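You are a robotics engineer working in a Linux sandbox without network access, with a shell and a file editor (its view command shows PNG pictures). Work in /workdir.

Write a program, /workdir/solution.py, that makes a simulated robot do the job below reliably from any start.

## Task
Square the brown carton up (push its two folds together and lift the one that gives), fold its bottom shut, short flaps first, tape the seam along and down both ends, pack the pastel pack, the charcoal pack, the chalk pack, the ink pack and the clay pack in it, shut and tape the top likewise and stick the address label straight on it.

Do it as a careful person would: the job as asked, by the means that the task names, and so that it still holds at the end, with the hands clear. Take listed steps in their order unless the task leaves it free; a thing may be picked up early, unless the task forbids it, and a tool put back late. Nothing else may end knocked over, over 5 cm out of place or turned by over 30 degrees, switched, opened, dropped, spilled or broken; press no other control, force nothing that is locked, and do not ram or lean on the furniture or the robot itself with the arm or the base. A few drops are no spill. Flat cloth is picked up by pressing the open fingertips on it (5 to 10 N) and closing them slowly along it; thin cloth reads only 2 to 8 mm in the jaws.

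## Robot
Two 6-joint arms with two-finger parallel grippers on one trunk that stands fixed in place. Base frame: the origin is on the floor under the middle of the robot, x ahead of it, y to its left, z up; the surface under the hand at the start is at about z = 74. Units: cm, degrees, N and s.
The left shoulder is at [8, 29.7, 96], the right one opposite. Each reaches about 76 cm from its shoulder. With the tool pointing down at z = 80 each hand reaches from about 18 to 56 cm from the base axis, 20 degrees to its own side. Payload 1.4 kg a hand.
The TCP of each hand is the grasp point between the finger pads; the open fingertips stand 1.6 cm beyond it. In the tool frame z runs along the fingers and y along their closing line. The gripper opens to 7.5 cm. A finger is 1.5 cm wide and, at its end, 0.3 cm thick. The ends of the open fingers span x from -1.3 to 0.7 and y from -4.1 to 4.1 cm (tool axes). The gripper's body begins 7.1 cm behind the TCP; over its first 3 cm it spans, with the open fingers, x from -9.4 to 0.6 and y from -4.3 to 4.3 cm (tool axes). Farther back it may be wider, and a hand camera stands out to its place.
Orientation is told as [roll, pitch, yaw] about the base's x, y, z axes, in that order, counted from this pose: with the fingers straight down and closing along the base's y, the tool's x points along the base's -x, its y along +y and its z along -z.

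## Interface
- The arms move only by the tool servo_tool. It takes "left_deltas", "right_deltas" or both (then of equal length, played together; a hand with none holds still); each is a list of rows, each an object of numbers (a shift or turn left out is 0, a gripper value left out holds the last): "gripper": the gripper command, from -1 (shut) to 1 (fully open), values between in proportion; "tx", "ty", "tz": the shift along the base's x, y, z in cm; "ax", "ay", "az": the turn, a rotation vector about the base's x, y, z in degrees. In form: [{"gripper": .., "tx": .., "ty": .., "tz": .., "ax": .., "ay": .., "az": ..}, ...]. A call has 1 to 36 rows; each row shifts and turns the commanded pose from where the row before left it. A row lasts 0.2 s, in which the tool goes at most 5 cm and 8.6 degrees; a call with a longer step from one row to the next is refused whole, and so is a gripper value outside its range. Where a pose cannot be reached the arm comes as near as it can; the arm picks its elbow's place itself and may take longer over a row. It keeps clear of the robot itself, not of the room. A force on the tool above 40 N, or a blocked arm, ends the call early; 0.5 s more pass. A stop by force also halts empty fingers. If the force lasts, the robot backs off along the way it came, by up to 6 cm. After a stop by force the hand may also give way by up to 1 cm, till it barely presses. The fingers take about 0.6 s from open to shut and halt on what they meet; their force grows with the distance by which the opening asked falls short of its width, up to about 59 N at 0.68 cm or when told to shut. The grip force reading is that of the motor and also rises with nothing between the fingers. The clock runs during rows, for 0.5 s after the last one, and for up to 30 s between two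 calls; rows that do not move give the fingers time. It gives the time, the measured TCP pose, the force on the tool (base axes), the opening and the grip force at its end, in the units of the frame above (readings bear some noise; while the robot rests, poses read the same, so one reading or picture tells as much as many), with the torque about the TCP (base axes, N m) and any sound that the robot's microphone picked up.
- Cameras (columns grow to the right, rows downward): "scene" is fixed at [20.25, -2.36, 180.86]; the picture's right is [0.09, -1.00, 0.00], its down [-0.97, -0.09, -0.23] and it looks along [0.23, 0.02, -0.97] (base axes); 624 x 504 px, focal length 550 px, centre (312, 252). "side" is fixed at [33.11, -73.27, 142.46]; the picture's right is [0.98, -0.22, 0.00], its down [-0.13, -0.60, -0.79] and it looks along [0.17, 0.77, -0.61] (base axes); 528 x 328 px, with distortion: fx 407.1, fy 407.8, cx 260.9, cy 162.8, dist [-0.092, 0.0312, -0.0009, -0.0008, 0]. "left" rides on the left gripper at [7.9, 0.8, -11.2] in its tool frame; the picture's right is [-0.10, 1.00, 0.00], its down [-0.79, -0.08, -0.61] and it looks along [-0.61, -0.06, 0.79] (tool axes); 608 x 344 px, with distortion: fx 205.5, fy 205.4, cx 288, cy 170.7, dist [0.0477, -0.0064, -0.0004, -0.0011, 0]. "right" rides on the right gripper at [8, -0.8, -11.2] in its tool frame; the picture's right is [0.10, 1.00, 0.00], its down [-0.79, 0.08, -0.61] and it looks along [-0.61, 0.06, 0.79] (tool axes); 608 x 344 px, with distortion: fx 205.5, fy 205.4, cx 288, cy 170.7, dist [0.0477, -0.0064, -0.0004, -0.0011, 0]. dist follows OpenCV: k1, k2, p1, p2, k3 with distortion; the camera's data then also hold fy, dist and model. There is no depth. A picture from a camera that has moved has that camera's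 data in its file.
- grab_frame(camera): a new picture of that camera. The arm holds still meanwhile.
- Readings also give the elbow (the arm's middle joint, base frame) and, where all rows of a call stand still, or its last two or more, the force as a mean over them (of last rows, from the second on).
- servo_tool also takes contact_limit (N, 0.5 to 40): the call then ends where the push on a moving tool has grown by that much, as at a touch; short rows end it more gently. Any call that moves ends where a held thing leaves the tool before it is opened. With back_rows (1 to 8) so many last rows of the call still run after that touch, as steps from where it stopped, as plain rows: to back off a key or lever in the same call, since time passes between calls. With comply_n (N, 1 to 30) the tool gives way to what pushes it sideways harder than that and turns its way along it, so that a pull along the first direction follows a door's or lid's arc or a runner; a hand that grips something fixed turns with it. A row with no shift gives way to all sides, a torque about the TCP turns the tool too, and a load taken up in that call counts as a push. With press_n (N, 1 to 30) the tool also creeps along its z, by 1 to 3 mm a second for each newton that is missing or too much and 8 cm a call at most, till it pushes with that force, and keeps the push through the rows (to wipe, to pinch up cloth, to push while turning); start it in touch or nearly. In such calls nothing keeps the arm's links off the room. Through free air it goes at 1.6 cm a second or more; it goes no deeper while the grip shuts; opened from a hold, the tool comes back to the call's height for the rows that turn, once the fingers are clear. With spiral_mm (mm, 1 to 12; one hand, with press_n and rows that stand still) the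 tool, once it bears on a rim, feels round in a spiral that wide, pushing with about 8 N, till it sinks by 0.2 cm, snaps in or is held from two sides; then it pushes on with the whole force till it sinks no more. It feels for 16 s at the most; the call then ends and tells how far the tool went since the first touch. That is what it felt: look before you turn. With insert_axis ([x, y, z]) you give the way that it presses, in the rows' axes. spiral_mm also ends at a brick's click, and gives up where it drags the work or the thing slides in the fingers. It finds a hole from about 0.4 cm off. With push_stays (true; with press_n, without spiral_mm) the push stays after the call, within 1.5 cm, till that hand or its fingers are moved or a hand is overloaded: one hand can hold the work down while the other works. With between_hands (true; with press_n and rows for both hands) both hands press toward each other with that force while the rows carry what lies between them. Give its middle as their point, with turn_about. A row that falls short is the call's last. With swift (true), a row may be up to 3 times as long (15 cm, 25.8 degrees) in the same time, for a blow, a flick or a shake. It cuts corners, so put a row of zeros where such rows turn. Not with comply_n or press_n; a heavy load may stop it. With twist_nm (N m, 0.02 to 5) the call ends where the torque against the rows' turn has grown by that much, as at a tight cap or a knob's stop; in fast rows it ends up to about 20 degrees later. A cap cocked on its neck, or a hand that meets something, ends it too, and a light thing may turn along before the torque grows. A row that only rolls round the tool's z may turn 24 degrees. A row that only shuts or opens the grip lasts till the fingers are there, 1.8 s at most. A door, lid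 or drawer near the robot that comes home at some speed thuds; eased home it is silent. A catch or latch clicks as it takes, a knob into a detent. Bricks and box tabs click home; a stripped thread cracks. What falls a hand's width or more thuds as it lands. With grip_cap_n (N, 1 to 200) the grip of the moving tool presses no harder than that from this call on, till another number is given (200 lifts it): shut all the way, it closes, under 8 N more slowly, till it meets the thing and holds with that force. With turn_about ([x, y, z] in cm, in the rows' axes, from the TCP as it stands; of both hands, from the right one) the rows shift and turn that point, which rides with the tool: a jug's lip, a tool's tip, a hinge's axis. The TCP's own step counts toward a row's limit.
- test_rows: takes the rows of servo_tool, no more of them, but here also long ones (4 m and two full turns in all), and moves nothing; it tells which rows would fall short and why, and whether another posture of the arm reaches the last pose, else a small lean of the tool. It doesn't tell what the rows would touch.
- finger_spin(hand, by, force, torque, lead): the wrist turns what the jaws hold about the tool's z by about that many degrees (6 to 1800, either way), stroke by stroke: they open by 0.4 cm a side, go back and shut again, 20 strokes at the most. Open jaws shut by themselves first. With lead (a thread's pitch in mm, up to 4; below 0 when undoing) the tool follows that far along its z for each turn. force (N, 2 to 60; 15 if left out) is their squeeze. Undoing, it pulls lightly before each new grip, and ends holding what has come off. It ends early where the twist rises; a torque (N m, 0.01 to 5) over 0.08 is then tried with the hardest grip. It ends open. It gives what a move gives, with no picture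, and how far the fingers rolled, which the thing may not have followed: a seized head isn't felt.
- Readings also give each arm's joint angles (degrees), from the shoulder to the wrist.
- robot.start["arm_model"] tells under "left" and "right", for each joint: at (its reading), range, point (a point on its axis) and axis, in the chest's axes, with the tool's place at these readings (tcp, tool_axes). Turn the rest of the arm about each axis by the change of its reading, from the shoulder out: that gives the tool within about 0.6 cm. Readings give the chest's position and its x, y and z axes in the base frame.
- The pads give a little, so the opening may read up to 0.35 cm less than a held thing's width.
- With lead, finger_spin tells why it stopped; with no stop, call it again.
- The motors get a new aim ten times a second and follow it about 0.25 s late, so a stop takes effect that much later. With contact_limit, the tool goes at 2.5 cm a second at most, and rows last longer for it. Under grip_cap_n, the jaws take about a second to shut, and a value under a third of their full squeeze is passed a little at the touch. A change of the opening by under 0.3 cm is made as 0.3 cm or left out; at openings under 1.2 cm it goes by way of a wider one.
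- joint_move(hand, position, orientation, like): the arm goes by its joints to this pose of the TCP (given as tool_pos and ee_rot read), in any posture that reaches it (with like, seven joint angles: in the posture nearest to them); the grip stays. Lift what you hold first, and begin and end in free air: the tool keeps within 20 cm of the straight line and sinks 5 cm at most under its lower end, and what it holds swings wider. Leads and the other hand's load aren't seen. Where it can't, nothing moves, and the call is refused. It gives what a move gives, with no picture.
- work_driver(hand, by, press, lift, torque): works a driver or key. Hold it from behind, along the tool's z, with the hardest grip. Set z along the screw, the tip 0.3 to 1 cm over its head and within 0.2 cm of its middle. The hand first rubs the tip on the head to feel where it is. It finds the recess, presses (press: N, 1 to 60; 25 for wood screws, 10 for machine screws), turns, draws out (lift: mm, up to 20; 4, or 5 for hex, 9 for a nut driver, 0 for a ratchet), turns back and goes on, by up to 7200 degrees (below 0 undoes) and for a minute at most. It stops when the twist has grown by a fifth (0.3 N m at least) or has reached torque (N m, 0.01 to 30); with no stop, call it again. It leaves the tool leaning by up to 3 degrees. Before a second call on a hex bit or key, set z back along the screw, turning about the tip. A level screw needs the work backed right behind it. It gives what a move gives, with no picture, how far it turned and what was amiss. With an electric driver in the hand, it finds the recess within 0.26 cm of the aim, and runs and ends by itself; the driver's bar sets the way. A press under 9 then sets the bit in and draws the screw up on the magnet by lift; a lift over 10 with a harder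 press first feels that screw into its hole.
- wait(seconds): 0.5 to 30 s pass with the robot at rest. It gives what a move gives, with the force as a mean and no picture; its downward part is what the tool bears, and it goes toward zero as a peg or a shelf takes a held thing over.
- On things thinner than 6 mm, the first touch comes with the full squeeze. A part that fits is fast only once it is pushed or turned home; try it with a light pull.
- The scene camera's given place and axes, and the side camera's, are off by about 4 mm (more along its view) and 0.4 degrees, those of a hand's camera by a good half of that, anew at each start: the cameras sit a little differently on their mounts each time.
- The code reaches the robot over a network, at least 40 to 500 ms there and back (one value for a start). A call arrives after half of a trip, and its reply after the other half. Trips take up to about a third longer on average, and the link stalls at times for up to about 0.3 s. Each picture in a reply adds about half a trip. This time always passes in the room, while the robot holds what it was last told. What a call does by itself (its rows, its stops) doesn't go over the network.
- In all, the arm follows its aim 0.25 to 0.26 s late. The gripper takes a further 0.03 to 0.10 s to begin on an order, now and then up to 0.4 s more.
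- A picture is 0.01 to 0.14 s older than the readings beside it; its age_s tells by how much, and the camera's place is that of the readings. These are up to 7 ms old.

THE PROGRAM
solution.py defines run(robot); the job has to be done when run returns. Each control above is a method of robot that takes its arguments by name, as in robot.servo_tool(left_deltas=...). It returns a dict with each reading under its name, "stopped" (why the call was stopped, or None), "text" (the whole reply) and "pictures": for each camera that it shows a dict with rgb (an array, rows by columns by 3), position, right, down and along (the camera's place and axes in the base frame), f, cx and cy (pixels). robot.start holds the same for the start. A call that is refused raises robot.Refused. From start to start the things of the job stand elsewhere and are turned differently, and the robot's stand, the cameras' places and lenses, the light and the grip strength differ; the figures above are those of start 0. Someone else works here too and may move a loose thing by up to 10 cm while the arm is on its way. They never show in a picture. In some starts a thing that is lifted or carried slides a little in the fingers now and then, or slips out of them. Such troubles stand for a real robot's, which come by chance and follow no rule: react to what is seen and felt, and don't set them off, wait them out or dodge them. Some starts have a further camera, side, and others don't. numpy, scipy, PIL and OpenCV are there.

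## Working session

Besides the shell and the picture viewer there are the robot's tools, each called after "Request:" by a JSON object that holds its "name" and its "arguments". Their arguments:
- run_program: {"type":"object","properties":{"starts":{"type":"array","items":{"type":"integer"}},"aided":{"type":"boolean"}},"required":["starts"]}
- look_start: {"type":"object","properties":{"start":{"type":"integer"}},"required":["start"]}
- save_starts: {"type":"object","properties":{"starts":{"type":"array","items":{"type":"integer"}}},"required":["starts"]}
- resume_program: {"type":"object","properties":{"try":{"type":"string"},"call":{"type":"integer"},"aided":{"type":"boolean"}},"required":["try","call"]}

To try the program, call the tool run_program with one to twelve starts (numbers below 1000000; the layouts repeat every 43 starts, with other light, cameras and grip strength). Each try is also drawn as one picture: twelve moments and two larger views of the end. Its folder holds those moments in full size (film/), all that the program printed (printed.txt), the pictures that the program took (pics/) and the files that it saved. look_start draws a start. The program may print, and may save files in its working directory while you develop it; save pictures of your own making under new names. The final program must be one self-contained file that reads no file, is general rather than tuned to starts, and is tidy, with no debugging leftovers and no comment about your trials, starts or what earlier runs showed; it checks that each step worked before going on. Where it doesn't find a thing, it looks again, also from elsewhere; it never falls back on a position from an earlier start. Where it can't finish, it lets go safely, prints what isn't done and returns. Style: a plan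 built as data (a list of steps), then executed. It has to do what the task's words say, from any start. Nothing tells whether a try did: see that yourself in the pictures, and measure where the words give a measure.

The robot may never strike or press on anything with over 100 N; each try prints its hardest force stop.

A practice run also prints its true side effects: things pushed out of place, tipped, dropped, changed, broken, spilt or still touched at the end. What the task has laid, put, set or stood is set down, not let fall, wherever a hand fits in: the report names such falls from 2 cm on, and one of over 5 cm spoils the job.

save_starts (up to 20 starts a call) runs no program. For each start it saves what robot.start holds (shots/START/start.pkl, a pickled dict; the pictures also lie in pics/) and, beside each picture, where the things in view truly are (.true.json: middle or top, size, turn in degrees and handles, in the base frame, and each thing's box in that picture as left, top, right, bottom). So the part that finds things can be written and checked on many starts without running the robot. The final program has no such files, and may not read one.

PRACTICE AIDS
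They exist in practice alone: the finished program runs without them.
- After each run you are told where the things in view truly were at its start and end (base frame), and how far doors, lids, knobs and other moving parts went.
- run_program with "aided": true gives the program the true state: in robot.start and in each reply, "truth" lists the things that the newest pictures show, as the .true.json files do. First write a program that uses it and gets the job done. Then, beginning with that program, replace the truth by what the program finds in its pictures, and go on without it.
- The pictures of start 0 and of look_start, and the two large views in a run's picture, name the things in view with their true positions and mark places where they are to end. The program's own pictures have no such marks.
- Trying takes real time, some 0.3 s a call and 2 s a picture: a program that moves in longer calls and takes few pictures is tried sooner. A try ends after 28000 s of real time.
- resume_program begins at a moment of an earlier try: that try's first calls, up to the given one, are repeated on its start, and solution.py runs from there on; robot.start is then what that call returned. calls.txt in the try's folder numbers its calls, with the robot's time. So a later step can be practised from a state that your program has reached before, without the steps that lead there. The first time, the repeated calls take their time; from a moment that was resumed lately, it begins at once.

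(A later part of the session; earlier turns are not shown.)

View /workdir/v/m.png

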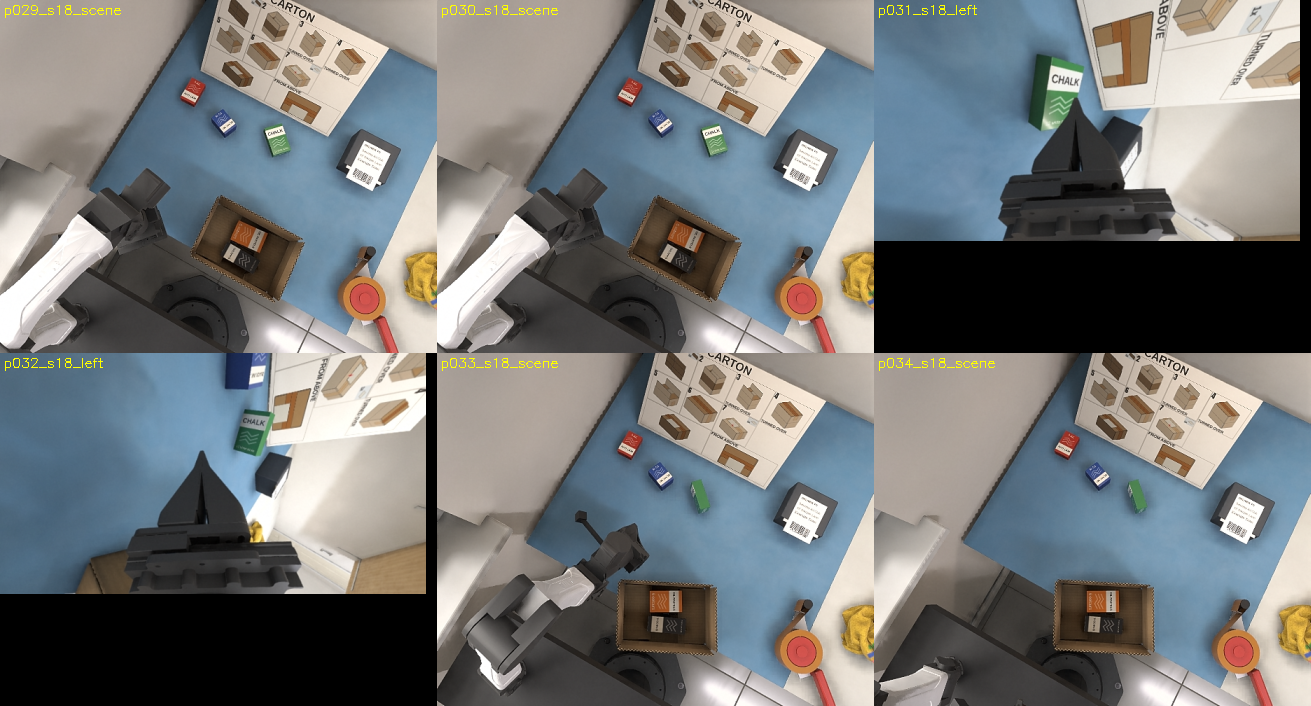

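```bash
cd /workdir; wc -l parts/*.py dev/dv.py; cat parts/p0_head.py parts/p1_motion.py
```

```text
    94 parts/p0_head.py
   272 parts/p1_motion.py
   148 parts/p2_sight.py
   180 parts/p3_things.py
   222 parts/p4_job.py
   225 parts/p5_square.py
   283 parts/p6_flaps.py
   241 parts/p7_tape.py
   169 parts/p8_packs.py
   160 parts/p9_plan.py
   126 dev/dv.py
  2120 total
"""Squares up, tapes, packs, shuts and labels the brown carton.

Lengths are in cm, angles in degrees and forces in N, in the robot's base frame.
A pose is a pair (point, rotation matrix).
"""
import cv2
import numpy as np
from scipy.ndimage import distance_transform_edt, map_coordinates
from scipy.optimize import least_squares, minimize
from scipy.spatial.transform import Rotation

X, Y, Z = np.eye(3)
DOWN = np.diag([-1.0, 1.0, -1.0])
SIDE = {"left": 1, "right": -1}
UNMOVED = (np.zeros(3), np.eye(3))
TABLE = 74.0


class Failed(Exception):
    """A step did not work. It tells how many steps back the work has to be taken up again."""

    def __init__(self, words, back=0):
        super().__init__(words)
        self.back = back


def vec(*values):
    return np.array(values, float)


def norm(v):
    return np.linalg.norm(v, axis=-1)


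def unit(v):
    return v / norm(v)[..., None]


def sin(degrees):
    return np.sin(np.radians(degrees))


def cos(degrees):
    return np.cos(np.radians(degrees))


def heading(v):
    return np.degrees(np.arctan2(v[..., 1], v[..., 0]))


def wrap(degrees, period=360):
    return (degrees + period / 2) % period - period / 2


def turn(axis, degrees):
    return Rotation.from_rotvec(np.multiply.outer(np.radians(degrees), unit(axis))).as_matrix()


def turn_between(a, b):
    return Rotation.from_matrix(b @ a.T).as_rotvec(degrees=True)


def frame(z, x):
    """The rotation whose z axis is z and whose x axis is nearest to x."""
    z = unit(z)
    y = unit(np.cross(z, x))
    return np.stack([np.cross(y, z), y, z], -1)


def at_height(point, z):
    return vec(point[0], point[1], z)


def shifted(pose, by):
    return pose[0] + by, pose[1]


def backed(pose, by):
    """The pose drawn back along its fingers."""
    return pose[0] - by * pose[1][:, 2], pose[1]


def compose(outer, inner):
    return outer[0] + outer[1] @ inner[0], outer[1] @ inner[1]


def undo(pose):
    return -pose[0] @ pose[1], pose[1].T


def placing(spot, point, rotation):
    """The pose that puts a spot given in tool axes on a point."""
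    return point - rotation @ spot, rotation


# ---------------------------------------------------------------- the arms

UPPER_ARM, FOREARM, WRIST, HAND, HAND_OFFSET, ELBOW_KINK = 26.4, 25.22, 7.4, 16.63, 4.4, 13.76
JOINT_LOW, JOINT_HIGH = vec(-148, -88, 27, -88, 2, -118), vec(173, 118, 175, 88, 178, 118)
JOINT_STIFFNESS = vec(80, 80, 80, 10, 10, 10) * 100
OPEN, NO_LOAD = 7.5, np.zeros((0, 4))


def arm_base(hand):
    return vec(6, 30 * SIDE[hand], 96)


def forward(hand, q):
    """Tool point, tool axes and the chain shoulder, elbow, wrist, hand for joint angles (..., 6)."""
    s = SIDE[hand]
    q1, q2, q3, q4, q5, q6 = (q[..., i, None] for i in range(6))
    out = cos(q1) * X - s * sin(q1) * Y
    side = np.cross(Z, out)
    shoulder = arm_base(hand) + 2 * out
    elbow = shoulder + UPPER_ARM * (sin(q2) * out + cos(q2) * Z)
    wrist = elbow + FOREARM * (sin(q2 + q3 - ELBOW_KINK) * out + cos(q2 + q3 - ELBOW_KINK) * Z)
    link = sin(q2 + q3 + q4) * out + cos(q2 + q3 + q4) * Z
    root = wrist + WRIST * link
    z = sin(q5) * link - s * cos(q5) * side
    across = sin(q5) * side + s * cos(q5) * link
    y = cos(q6) * across - s * sin(q6) * np.cross(z, across)
    x = np.cross(y, z)
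    return root + HAND * z + HAND_OFFSET * x, np.stack([x, y, z], -1), (shoulder, elbow, wrist, root)


def inverse(hand, point, rotation):
    """Joint angles for poses, and their margin in degrees; an arm near full stretch has little margin, too."""
    s = SIDE[hand]
    x, y, z = (rotation[..., i] for i in range(3))
    d = point - HAND * z - HAND_OFFSET * x - arm_base(hand)
    out = unit(d * (1, 1, 0))
    side = np.cross(Z, out)
    swing = np.degrees(np.arcsin(np.clip((z * side).sum(-1), -1, 1)))
    pitch = np.degrees(np.arctan2(-z[..., 2], (z * out).sum(-1)))
    link = cos(pitch)[..., None] * out - sin(pitch)[..., None] * Z
    u, v = (d * out).sum(-1) - 2 - WRIST * cos(pitch), d[..., 2] + WRIST * sin(pitch)
    span = np.hypot(u, v)
    bend = np.degrees(np.arccos(np.clip((span ** 2 - UPPER_ARM ** 2 - FOREARM ** 2) / (2 * UPPER_ARM * FOREARM), -1, cos(14.5))))
    q2 = np.degrees(np.arctan2(u, v) - np.arctan2(FOREARM * sin(bend), UPPER_ARM + FOREARM * cos(bend)))
    q3 = bend + ELBOW_KINK
    across = cos(swing)[..., None] * side - sin(swing)[..., None] * link
    roll = np.degrees(np.arctan2((np.cross(across, y) * z).sum(-1), (across * y).sum(-1)))
    q = np.stack([-s * heading(d), q2, q3, pitch - q2 - q3 + 90, 90 + s * swing, -s * roll], -1)
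    slack = UPPER_ARM + FOREARM - span
    return q, np.minimum(np.minimum(q - JOINT_LOW, JOINT_HIGH - q).min(-1), 2.5 * (slack - 0.4))


def stacked(poses):
    return np.array([pose[0] for pose in poses]), np.array([pose[1] for pose in poses])


def truly(hand, q, errors):
    """The pose of an arm that reads these joint angles, given the errors of its six joints and of its place."""
    return shifted(forward(hand, q + errors[:6]), errors[6:])


def commands(hand, poses, errors):
    """What to ask of an arm with these errors; at a joint's limit, the tool's turn gives way."""
    points, rotations = stacked(poses)
    for _ in range(3):
        q = np.clip(inverse(hand, points - errors[6:], rotations)[0] - errors[:6], JOINT_LOW + 1, JOINT_HIGH - 1)
        rotations = truly(hand, q, errors)[1]
    return list(zip(*forward(hand, q)[:2]))


def pushing(hand, pose, spot, force):
    """The aim with which the soft joints bring a spot of the tool to bear with this force at this pose."""
    q = inverse(hand, *pose)[0]
    point, rotation, _ = forward(hand, q + np.vstack([np.zeros(6), 0.01 * np.eye(6)]))
    spots = point + rotation @ spot
    torque = (spots[1:] - spots[0]) @ force / np.radians(0.01)
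    return forward(hand, np.clip(q + np.degrees(torque / JOINT_STIFFNESS), JOINT_LOW + 1, JOINT_HIGH - 1))[:2]


def bearing(hand, spot, point, rotation, force):
    """The aim with which a spot of the tool bears on a point with this force."""
    return pushing(hand, placing(spot, point, rotation), spot, force)


def hand_balls(width):
    """Balls (x, y, z, radius) in tool axes that fill the gripper and its camera."""
    finger = [(-0.3, 0.2, 1.0, 0.6), (-0.6, 0.3, -0.8, 1.0), (-2.2, 0.3, -1.0, 0.7), (-0.8, 0.7, -3.2, 1.3),
              (-3.8, 0.5, -3.4, 1.2), (-1.0, 0.9, -5.8, 1.5), (-4.0, 0.8, -5.8, 1.5), (-6.6, 0.6, -6.0, 1.3)]
    balls = [(x, s * (y + width / 2), z, r) for x, y, z, r in finger for s in (-1, 1)]
    balls += [(x, y, -8.8, 1.8) for x in (-1.2, -4.4, -7.6) for y in (-3, 0, 3)]
    balls += [(-4.4, 0, -12.5, 3.3), (1.5, 0, -12, 1.0), (4.5, 0, -12, 1.0), (8.5, 0, -12.2, 2.0)]
    return np.array(balls)


def arm_balls(hand, q, balls):
    """Centres (..., n, 3) and radii (n) of the balls of a whole arm."""
    point, rotation, (shoulder, elbow, wrist, root) = forward(hand, q)
    motor = root + 5.2 * np.cross(unit(root - wrist), unit(np.cross(Z, wrist - arm_base(hand))))
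    links = [elbow + f * (wrist - elbow) for f in (0, 0.25, 0.5, 0.75, 1)] + [root, motor, (shoulder + elbow) / 2]
    tool = point[..., None, :] + balls[:, :3] @ np.swapaxes(rotation, -1, -2)
    return np.concatenate([np.stack(links, -2), tool], -2), np.r_[5, 4, 3.6, 3.6, 4, 4, 3.4, 4.5, balls[:, 3]]


def block(centre, half, rotation=np.eye(3)):
    return vec(*centre), rotation, vec(*half)


def block_distance(solid, points):
    centre, rotation, half = solid
    d = np.abs((points - centre) @ rotation) - half
    return norm(np.maximum(d, 0)) + np.minimum(d.max(-1), 0)


def part_way(a, b, share):
    return a[0] + share * (b[0] - a[0]), Rotation.from_rotvec(share * turn_between(a[1], b[1]), degrees=True).as_matrix() @ a[1]


class Rig:
    """Moves the arms, and knows what they must keep clear of."""

    def __init__(self, robot):
        self.robot, self.reading = robot, robot.start
        self.errors = dict.fromkeys(SIDE, np.zeros(9))
        self.aim, self.asked = ({hand: self.read_pose(hand) for hand in SIDE} for _ in range(2))
        self.held, self.load = dict.fromkeys(SIDE), dict.fromkeys(SIDE, NO_LOAD)
        self.solids = {"table": block((80, 0, TABLE - 5), (70, 120, 5)), "mount": block((-5, 0, 86), (20, 45, 3)),
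                       "mast": block((-4, 0, 130), (3, 3, 45))}
        self.random = np.random.default_rng(0)

    def read_pose(self, hand):
        rotation = Rotation.from_euler("xyz", self.reading[hand + "_ee_rot"], degrees=True).as_matrix()
        return vec(*self.reading[hand + "_tool_pos"]), rotation @ DOWN

    def corrected(self, hand, pose):
        return truly(hand, inverse(hand, *pose)[0], self.errors[hand])

    def pose(self, hand):
        return self.corrected(hand, self.read_pose(hand))

    def spot(self, hand, spot):
        point, rotation = self.pose(hand)
        return point + rotation @ spot

    def width(self, hand):
        return self.reading[hand + "_width"]

    def force(self, hand):
        return vec(*self.reading[hand + "_force"])

    def hold(self, hand, name, balls=NO_LOAD):
        """Keeps what a hand carries, and its bulk as balls in tool axes."""
        self.held[hand], self.load[hand] = name, balls

    def call(self, control, **arguments):
        reply = getattr(self.robot, control)(**arguments)
        if "left_tool_pos" in reply:
            self.reading = reply
        return reply

    def wait(self, seconds):
        self.call("wait", seconds=seconds)

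    def play(self, paths, widths=None, hold=0, may_stop=False, **options):
        """Runs the hands through lists of poses, a row each. Where they may stop, it tells why they did."""
        count = max(len(path) for path in paths.values()) + hold
        paths = {hand: path + path[-1:] * (count - len(path)) for hand, path in paths.items()}
        for first in range(0, count, 36):
            deltas = {}
            for hand, path in paths.items():
                rows = deltas[hand + "_deltas"] = []
                for pose in commands(hand, path[first:first + 36], self.errors[hand]):
                    shift, spin = pose[0] - self.asked[hand][0], turn_between(self.asked[hand][1], pose[1])
                    share = 1 / max(1, norm(shift) / 4.95, norm(spin) / 8.5)
                    rows.append(dict(zip(("tx", "ty", "tz", "ax", "ay", "az"), (share * np.r_[shift, spin]).round(4).tolist())))
                    self.asked[hand] = part_way(self.asked[hand], pose, share)
                self.aim[hand] = path[-1]
                if first == 0 and hand in (widths or {}):
                    rows[0]["gripper"] = float(np.clip(2 * widths[hand] / OPEN - 1, -1, 1))
            reply = self.call("servo_tool", **deltas, **options)
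            stop = reply["stopped"] or ("out of reach" if "out of reach" in reply["text"] else None)
            if stop:
                for hand in paths:
                    self.aim[hand], self.asked[hand] = self.pose(hand), self.read_pose(hand)
                if may_stop:
                    return stop
                raise Failed(f"the move was stopped: {stop}")
        return None

    def follow(self, ways, speed=3.0, spin=7.0, **options):
        """Moves the hands together on straight lines through lists of poses."""
        paths = {hand: [self.aim[hand]] for hand in ways}
        for goals in zip(*ways.values()):
            count = 1
            for hand, goal in zip(ways, goals):
                last = paths[hand][-1]
                joints = np.abs(inverse(hand, *goal)[0] - inverse(hand, *last)[0]).max()
                count = max(count, norm(goal[0] - last[0]) / speed, norm(turn_between(last[1], goal[1])) / spin, joints / 9)
            for hand, goal in zip(ways, goals):
                last = paths[hand][-1]
                paths[hand] += [part_way(last, goal, share) for share in np.linspace(0, 1, int(count + 1.9999))[1:]]
        return self.play({hand: path[1:] for hand, path in paths.items()}, **options)

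    def line(self, hand, *poses, width=None, **options):
        return self.follow({hand: poses}, widths=None if width is None else {hand: width}, **options)

    def shift(self, hand, by, **options):
        return self.line(hand, shifted(self.aim[hand], by), **options)

    def grip(self, hand, width, **options):
        if self.line(hand, self.aim[hand], width=width, hold=3, may_stop=True, **options):
            self.wait(0.5)

    def settle(self, hand, point, within=0.2, tries=2):
        """Takes out what friction and load leave between the tool and a point."""
        for _ in range(tries):
            error = point - self.pose(hand)[0]
            if norm(error) > within:
                self.shift(hand, error, hold=1)

    def clearance(self, hand, q, width=None, ignore=(), other=True):
        """The least gap between an arm, with its load, and the solids and the other arm."""
        balls = np.vstack([hand_balls(self.width(hand) if width is None else width), self.load[hand]])
        centres, radii = arm_balls(hand, q, balls)
        gaps = [(block_distance(solid, centres) - radii).min(-1) for name, solid in self.solids.items()
                if not name.startswith(ignore)]
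        if other:
            far = "right" if hand == "left" else "left"
            balls = np.vstack([hand_balls(self.width(far)), self.load[far]])
            others, sizes = arm_balls(far, inverse(far, *self.pose(far))[0], balls)
            squares = (centres ** 2).sum(-1)[..., None] + (others ** 2).sum(-1) - 2 * centres @ others.T
            gaps.append((np.sqrt(np.maximum(squares, 0)) - radii[:, None] - sizes).min((-1, -2)) - 1)
        return np.min(gaps, 0)

    def route(self, hand, goal, width, ignore):
        """Joint angles through which an arm gets to a pose with room to spare."""
        (start, _), (end, margin) = inverse(hand, *self.aim[hand]), inverse(hand, *goal)
        if margin < 0:
            raise Failed(f"the {hand} arm cannot reach {goal[0].round()}")
        ends = self.clearance(hand, np.array([start, end]), width, ignore)
        f = np.linspace(0, 1, 25)
        wanted = np.minimum(3, np.minimum(ends[0] - 0.3 + 8 * f, ends[1] - 0.3 + 8 * (1 - f)))
        mix = np.array([np.interp(f, (0, 1 / 3, 2 / 3, 1), row) for row in np.eye(4)]).T
        best, cost, spread = start + np.linspace(0, 1, 4)[:, None] * (end - start), np.inf, 0
        for spread in (0, 15, 25, 25, 15, 30, 10, 20, 10, 30, 10, 5):
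            ways = best + np.zeros((60 if spread else 1, 1, 1))
            ways[:, 1:3] += spread * self.random.normal(size=(len(ways), 1, 6)) * (0.7, 1, 1, 1, 1, 0.5)
            ways[:, 1:3] += spread * self.random.normal(size=(len(ways), 2, 6)) * 0.4
            ways[:, 1:3] = np.clip(ways[:, 1:3], JOINT_LOW + (5, 60, 32, 2, 8, 0), JOINT_HIGH - (5, 5, 4, 2, 8, 0))
            lack = np.maximum(wanted - self.clearance(hand, mix @ ways, width, ignore), 0).max(-1)
            costs = 400 * lack + np.abs(np.diff(ways, axis=1)).max(-1).sum(-1)
            if costs.min() < cost:
                best, cost, short = ways[costs.argmin()], costs.min(), lack[costs.argmin()]
            if short < 0.2:
                break
        if short > 2:
            raise Failed(f"the {hand} arm finds no free way to {goal[0].round()}")
        return best

    def travel(self, hand, goal, width=None, ignore=(), speed=4.6, spin=8.0, hold=0):
        """Moves a hand through free air, round what is in the way."""
        way = self.route(hand, goal, None if width is None else max(width, self.width(hand)), ignore)
        f = np.linspace(0, 3, 241)
        q = np.array([np.interp(f, range(4), joint) for joint in way.T]).T
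        points, rotations, _ = forward(hand, q)
        spins = Rotation.from_matrix(rotations[1:] @ np.swapaxes(rotations[:-1], 1, 2)).magnitude()
        rows = np.max([norm(np.diff(points, axis=0)) / speed, np.degrees(spins) / spin, np.abs(np.diff(q, axis=0)).max(1) / 10], 0)
        rows = np.r_[0, np.cumsum(rows * np.interp(f[1:], (0, 0.3, 2.6, 3), (1.6, 1, 1, 1.8)) + 1e-6)]
        marks = np.interp(np.linspace(0, rows[-1], int(rows[-1]) + 2)[1:], rows, f)
        points, rotations, _ = forward(hand, np.array([np.interp(marks, range(4), joint) for joint in way.T]).T)
        self.play({hand: list(zip(points, rotations))}, None if width is None else {hand: width}, hold)
```

```bash
cd /workdir; cat parts/p8_packs.py parts/p9_plan.py
```

```text
# ---------------------------------------------------------------- the packs

PAD = vec(-0.3, 0, 0.9)
# Two stacks in the middle, clear of the short flaps' swing: how far across, the height of what is beneath, and the turn.
BERTHS = {"pastel": (3.7, 74.8, 0), "charcoal": (-3.7, 74.8, 0), "chalk": (-3.7, 77, 0), "ink": (3.7, 77.2, 0), "clay": (-3, 79.8, 90)}


def pack_pose(top, yaw, pitch=0, roll=0):
    return placing(PAD, top - Z, turn(Z, yaw) @ turn(X, roll) @ turn(Y, -pitch) @ DOWN)


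def pack_opening(name):
    return min(PACKS[name][1][1] + 2.6, OPEN)


def pack_grasp(job, name, place):
    """The most upright (yaw, pitch, roll) with which the left hand can take a pack, if there is one."""
    top = at_height(place, TABLE + PACKS[name][1][2])
    grasps = [(place[2] + flip, pitch, roll) for pitch in (0, 5, -5, 10, -10, 15, -15) for roll in (0, 5, -5, 10, -10) for flip in (0, 180)]
    for grasp in sorted(grasps, key=lambda g: abs(g[1]) + 2 * abs(g[2])):
        pose = pack_pose(top, *grasp)
        joints, gap = job.room("left", [pose, backed(pose, 5)], pack_opening(name), (name, "table"))
        if joints > 4 and gap > 0.4:
            return grasp
    return None


def drag(job, name):
    """Draws a pack, with a fingertip on its top, to where it can be taken and is out of the way."""
    place, size = job.places[name], PACKS[name][1]
    goals = []
    for x in np.arange(job.front + 7, 60, 2):
        for y in range(-6, 44, 2):
            way = [footprint(place + f * vec(x - place[0], y - place[1], 0), size) for f in np.linspace(0.3, 1, 6)]
            if 24 < norm(vec(x, y) - arm_base("left")[:2]) < 47 and norm(way[-1][:, :2] - job.work).min() > 16:
                cost = norm(place[:2] - (x, y)) + 8 * max(0, 3.5 - job.gap(way[-1], name))
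                goals.append((cost + 12 * max(0, 1 - job.gap(np.vstack(way), name)), x, y))
    top, outward = at_height(place, TABLE + size[2]), heading(at_height(place, 0) - arm_base("left"))

    def free(pose):
        joints, gap = job.room("left", [pose, shifted(pose, 3 * Z)], 0, (name,))
        return joints > 5 and gap > 0.4

    holds = [placing(TIP, top - inward * turn(Z, outward) @ X, leaning(outward + aside, lean, roll)) for inward in (0, 1.2)
             for lean in (10, 20, 30, 40, 47, 54, 60, 66) for aside in (0, 30, -30, 70) for roll in (0, 90, -90)]
    holds = [pose for pose in holds if free(pose)]
    for _, x, y in sorted(goals)[:80] if holds else ():
        way = vec(x - place[0], y - place[1], 0)
        start = next((pose for pose in holds if free(shifted(pose, way))), None)
        if start and pack_grasp(job, name, place + way):
            job.travel("left", shifted(start, 3 * Z), width=0, hold=1)
            if job.seek_near(name) > 1.5:
                return
            start = shifted(start, (job.places[name] - place) * (1, 1, 0) - 0.3 * unit(way))
            end = shifted(start, way + unit(way))
            job.settle("left", start[0] + 3 * Z, 0.3, 1)
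            job.line("left", start, pushing("left", start, TIP, -5 * Z), speed=0.6)
            job.line("left", *[pushing("left", pose, TIP, 2 * unit(way) - 5 * Z) for pose in (start, end)], speed=1.5, hold=1)
            job.line("left", end, shifted(end, 4 * Z), speed=1.5)
            dbg(job, "dragged", name, place, way, np.degrees(np.arccos(-start[1][2, 2])))
            job.note(name, place + way)
            job.seek_near(name)
            return
    raise Failed(f"the {name} pack cannot be drawn near")


def clear_work_place(job):
    for name in PACKS:
        for _ in range(3):
            if norm(footprint(job.places[name], PACKS[name][1])[:, :2] - job.work).min() < 12.5:
                drag(job, name)


def seize(job, name):
    """Takes a pack from the table, having looked at it from close by."""
    size, pose = PACKS[name][1], None
    for _ in range(8):
        grasp = pack_grasp(job, name, job.places[name])
        if grasp is None:
            pose = drag(job, name)
            continue
        looked, pose = pose, pack_pose(at_height(job.places[name], TABLE + size[2]), *grasp)
        if looked and norm(looked[0] - pose[0]) < 1.5 and norm(turn_between(looked[1], pose[1])) < 20:
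            break
        job.travel("left", backed(pose, 4.5), width=pack_opening(name), hold=2)
        job.seek_near(name)
    else:
        raise Failed(f"the {name} pack cannot be reached")
    over = backed(pose, 2.8)
    job.line("left", shifted(over, job.aim["left"][0] - job.pose("left")[0]), speed=1.5, hold=1)
    job.settle("left", over[0], 0.2)
    job.shift("left", pose[0] - over[0], speed=0.6, hold=1)
    job.settle("left", pose[0], 0.35, 1)
    job.grip("left", 0, grip_cap_n=12)
    if abs(job.width("left") - size[1]) > 0.5:
        raise Failed(f"the fingers missed the {name} pack")
    place = find_pack(job.view("left"), name, around(job.places[name], 6))
    point, rotation = job.pose("left")
    offset = 0 if place is None else (at_height(place, point[2]) - point - rotation @ PAD) @ unit(rotation[:, 0] * (1, 1, 0))
    dbg(job, "seized", name, grasp, job.width("left"), offset, "pack")
    job.forget(name)
    job.hold("left", name, np.array([(x * size[0], 0, size[2] / 2, 2.8) for x in (-0.25, 0.25)]))
    job.pack_taken_at = pose
    job.line("left", backed(job.aim["left"], 5), speed=2)
    return np.clip(offset, -1, 1)


def put_pack_back(job):
    name, pose = job.held["left"], job.pack_taken_at
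    job.travel("left", backed(pose, 6), hold=1)
    job.line("left", backed(pose, 2), backed(pose, -0.1), speed=0.7, hold=1)
    job.grip("left", pack_opening(name))
    job.hold("left", None)
    job.note(name, job.places[name])
    job.line("left", backed(pose, 6))


def reachable(pose):
    """The pose, tipped away from the left shoulder as far as the arm needs to reach it."""
    axis = np.cross(pose[0] - arm_base("left"), Z)
    tipped = [placing(PAD, pose[0] + pose[1] @ PAD, turn(axis, angle) @ pose[1]) for angle in range(0, 40, 2)]
    return next((option for option in tipped if margin("left", option) > 3), tipped[-1])


def stow(job, name, offset):
    """Lowers the pack in the hand to its berth. The hand's body goes in first, then its camera."""
    size, (aside, floor, twist) = PACKS[name][1], BERTHS[name]
    top, roll = floor + size[2], 0 if twist else 10 * np.sign(aside)

    def pose(s, b, z, rolled=0):
        place = job.places["carton"]
        along, across = axes(place)
        return reachable(pack_pose(at_height(place, z) + s * along + b * across, place[2] + twist - 180, 0, rolled))

    entry, s = ((0, aside), 0) if twist else ((1.5, 0.3 * aside), np.clip(-offset, -0.8, 0.4))
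    for _ in range(3):
        job.travel("left", pose(*entry, 94.5 + size[2]), hold=1)
        if not job.moved("carton"):
            break
    job.line("left", pose(*entry, 91), pose(*entry, 86.5), speed=2, hold=1)
    job.settle("left", pose(*entry, 86.5)[0], 0.3, 1)
    lag = (job.aim["left"][0] - job.pose("left")[0]) * (1, 1, 0)
    way = [] if twist else [pose(*entry, 84.2), pose(-0.8, entry[1], 83.6), pose(s, aside, max(82, top + 1.3), roll)]
    way.append(pose(s, aside, top + 1.2, roll))
    job.line("left", *[shifted(step, lag) for step in way], speed=1.2, spin=5, hold=1)
    job.settle("left", way[-1][0], 0.3, 1)
    job.shift("left", -1.5 * Z, speed=0.7, hold=1)
    high = job.pose("left")[0][2] - way[-1][0][2] + 1.2
    dbg(job, "stowed", name, high, job.force("left"), "pack")
    if high < 1.8:
        job.grip("left", size[1] + 0.9)
        job.hold("left", None)
    out = backed((job.pose("left")[0], way[-1][1]), 3.2)
    job.line("left", out, *([] if twist else [pose(-0.3, entry[1], max(84, top + 3.5))]), pose(*entry, 87), pose(*entry, 97), speed=2)
    if high >= 1.8:
        raise Failed("the hand did not get down into the carton")


def pack(job, name):
    job.find(name)
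    job.find("carton")
    stow(job, name, seize(job, name))
    job.travel("left", ASIDE)
    carton = job.find("carton")
    place = find_pack(job.view(), name, around(carton, 9), BERTHS[name][1])
    dbg(job, "berth", name, None if place is None else (at_height(place, 0) - at_height(carton, 0)) @ np.array(axes(carton)).T, "pack")
    job.places[name] = place


# ---------------------------------------------------------------- the label

LABEL_YAW, LABEL_ASIDE = 80, -2.8


def label_pose(edge, yaw, depth, pitch, skew):
    """The pose that holds a label so deep from the middle of its near edge, with the hand skewed in the label's plane."""
    ahead = turn(Z, yaw) @ X
    rotation = frame(cos(pitch) * ahead - sin(pitch) * Z, -Z) @ turn(Z, 90) @ turn(Y, skew)
    return placing(0.8 * Z, edge + (depth - 0.8) * ahead, rotation)


def take_label(job):
    """Draws the label off its feeder by the end that stands over. Tells the hand's skew."""
    place = job.find("label")
    edge, ahead = on(place, (-LABEL[0] / 2, 0, 0), LABEL_Z), turn(Z, place[2]) @ X
    lid = on(job.places["carton"], (-LABEL[0] / 2, 0, 2), UPRIGHT)

    def mark(skew):
        poses = [label_pose(edge, place[2], depth, 28, skew) for depth in (-2, 1.7)]
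        joints, gap = job.room("right", poses, 4.5, ("feeder",))
        return min(joints, margin("right", label_pose(lid, LABEL_YAW, 1.7, 30, skew)), 12) + 3 * min(gap, 2) - 0.1 * abs(skew)

    skew = max(range(-35, 36, 5), key=mark)
    before, at = (label_pose(edge, place[2], depth, 28, skew) for depth in (-2, 1.7))
    job.travel("right", before, width=4.5, hold=1)
    job.settle("right", before[0])
    job.shift("right", at[0] - before[0], speed=1, hold=1)
    job.settle("right", at[0])
    job.grip("right", 0, grip_cap_n=200)
    job.line("right", shifted(at, 9 * (Z - ahead)), speed=1, hold=1)
    job.hold("right", "label", np.array([(x, 0, z, 1.5) for x in (-2.5, 2.5) for z in (3, 7, 10)]))
    dbg(job, "label taken", skew, mark(skew), job.width("right"), "label")
    return skew


def stick_label(job):
    skew = take_label(job)
    place, top = job.find("carton"), UPRIGHT + LID
    along, across = axes(place)
    centre = at_height(place, top) + LABEL_ASIDE * across

    def held(s, up):
        return label_pose(centre + s * along + up * Z, place[2], 1.7, 30, skew)

    def finger(s, up, b=0):
        return placing(TIP, centre + s * along + b * across + up * Z, leaning(-60, 40))

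    def press(s, b=0):
        job.line("left", finger(s, 1.5, b), speed=1.5)
        job.line("left", finger(s, 0, b), pushing("left", finger(s, 0, b), TIP, -8 * Z), speed=1, hold=3)

    job.travel("right", held(-3.5, 10), hold=1)
    job.settle("right", held(-3.5, 10)[0])
    job.line("right", held(-3.5, 6.5), held(-5.2, 3.5), held(-5.7, 1.2), speed=1, hold=1)
    job.settle("right", held(-5.7, 1.2)[0], 0.3, 1)
    job.hold("right", None)
    dbg(job, "label down", "label")
    job.travel("left", finger(4, 4), width=0, hold=1)
    press(4)
    job.line("right", held(-5.7, 1.8), width=1.6, hold=3)
    job.line("right", held(-8.5, 2.2), speed=0.6)
    job.line("right", held(-12.5, 3), held(-16, 6), speed=1.5)
    job.line("left", finger(4, 2))
    for s, b in ((1.3, 0), (-1.3, 0), (-4, 0)):
        press(s, b)
        job.line("left", finger(s, 2, b))
    job.line("left", finger(-4, 8))
    job.park(*SIDE)
    dbg(job, "label stuck", find_label(job.view(), top, place), "label")


# ---------------------------------------------------------------- the plan

PLAN = [
    ("look round", survey),
    *[(f"learn where the {hand} hand is", calibrate, hand) for hand in SIDE],
    ("clear the work place", clear_work_place),
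    ("lay the gun ready", turn_gun),
    ("square the carton up", square),
    ("stand it bottom up", stand_up),
    *[(f"fold the bottom's {name} short flap", fold, name) for name in ("right", "left")],
    ("fold the bottom's far long flap", fold, "far"),
    ("fold the bottom's near long flap", fold_last),
    ("turn the bottom to the gun", steer, TAPING_YAW),
    ("tape the bottom", tape),
    ("turn the carton back", steer, 90),
    ("check the bottom's tape", check_tape),
    ("turn it over", turn_over),
    *[(f"pack the {name} pack", pack, name) for name in PACKS],
    *[(f"fold the top's {name} short flap", fold, name) for name in ("right", "left")],
    ("fold the top's far long flap", fold, "far"),
    ("fold the top's near long flap", fold_last),
    ("turn the top to the gun", steer, TAPING_YAW),
    ("tape the top", tape),
    ("turn the top to the label", steer, LABEL_YAW),
    ("check the top's tape", check_tape),
    ("stick the label on", stick_label),
    ("put the gun back", return_gun),
]


def let_go(job):
    """Eases every push, puts down what the hands carry, and draws them back."""
    job.follow({hand: [job.pose(hand)] for hand in SIDE}, speed=1.5, may_stop=True)
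    job.anchors.clear()
    for hand in SIDE:
        if job.width(hand) < 1 and job.held[hand] != "label":
            job.hold(hand, None)
        if job.width(hand) > 0.1 and not job.held[hand]:
            job.grip(hand, min(job.width(hand) + 2, OPEN))
        if norm(job.aim[hand][0] - PARKED[hand][0]) > 3:
            job.line(hand, backed(job.aim[hand], 3), shifted(backed(job.aim[hand], 4), 5 * Z), speed=2, may_stop=True)
    if job.held["right"] == "gun":
        put_gun(job, job.places["gun rest"])
    if job.held["left"]:
        put_pack_back(job)
    job.park(*SIDE)


def attempt(job, words, step, *arguments):
    """Runs a step. Where it goes wrong, it tells the trouble."""
    try:
        step(job, *arguments)
    except Exception as trouble:
        dbg(job, "trouble")
        print(f"Could not {words}: {trouble}")
        return trouble
    return None


def execute(job, number=0):
    """Goes through the plan, with three tries for each step. Tells what is not done."""
    tries, undone = [0] * len(PLAN), []
    while number < len(PLAN):
        dbg(job, "step", number)
        trouble = attempt(job, *PLAN[number])
        if trouble is None:
            dbg(job, "done", number)
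            number += 1
            continue
        for _ in range(2):
            if attempt(job, "let go", let_go) is None:
                break
        tries[number] += 1
        back = getattr(trouble, "back", 0)
        if tries[number] < 3:
            number -= back
        else:
            last = number + 1 if back or number == len(PLAN) - 1 else len(PLAN) - ("gun rest" in job.places)
            undone += [words for words, *_ in PLAN[number:last]]
            number = last
    return undone


def run(robot):
    undone = execute(Job(robot))
    print("Not done: " + "; ".join(undone) if undone else "The carton is packed, taped and labelled.")
```

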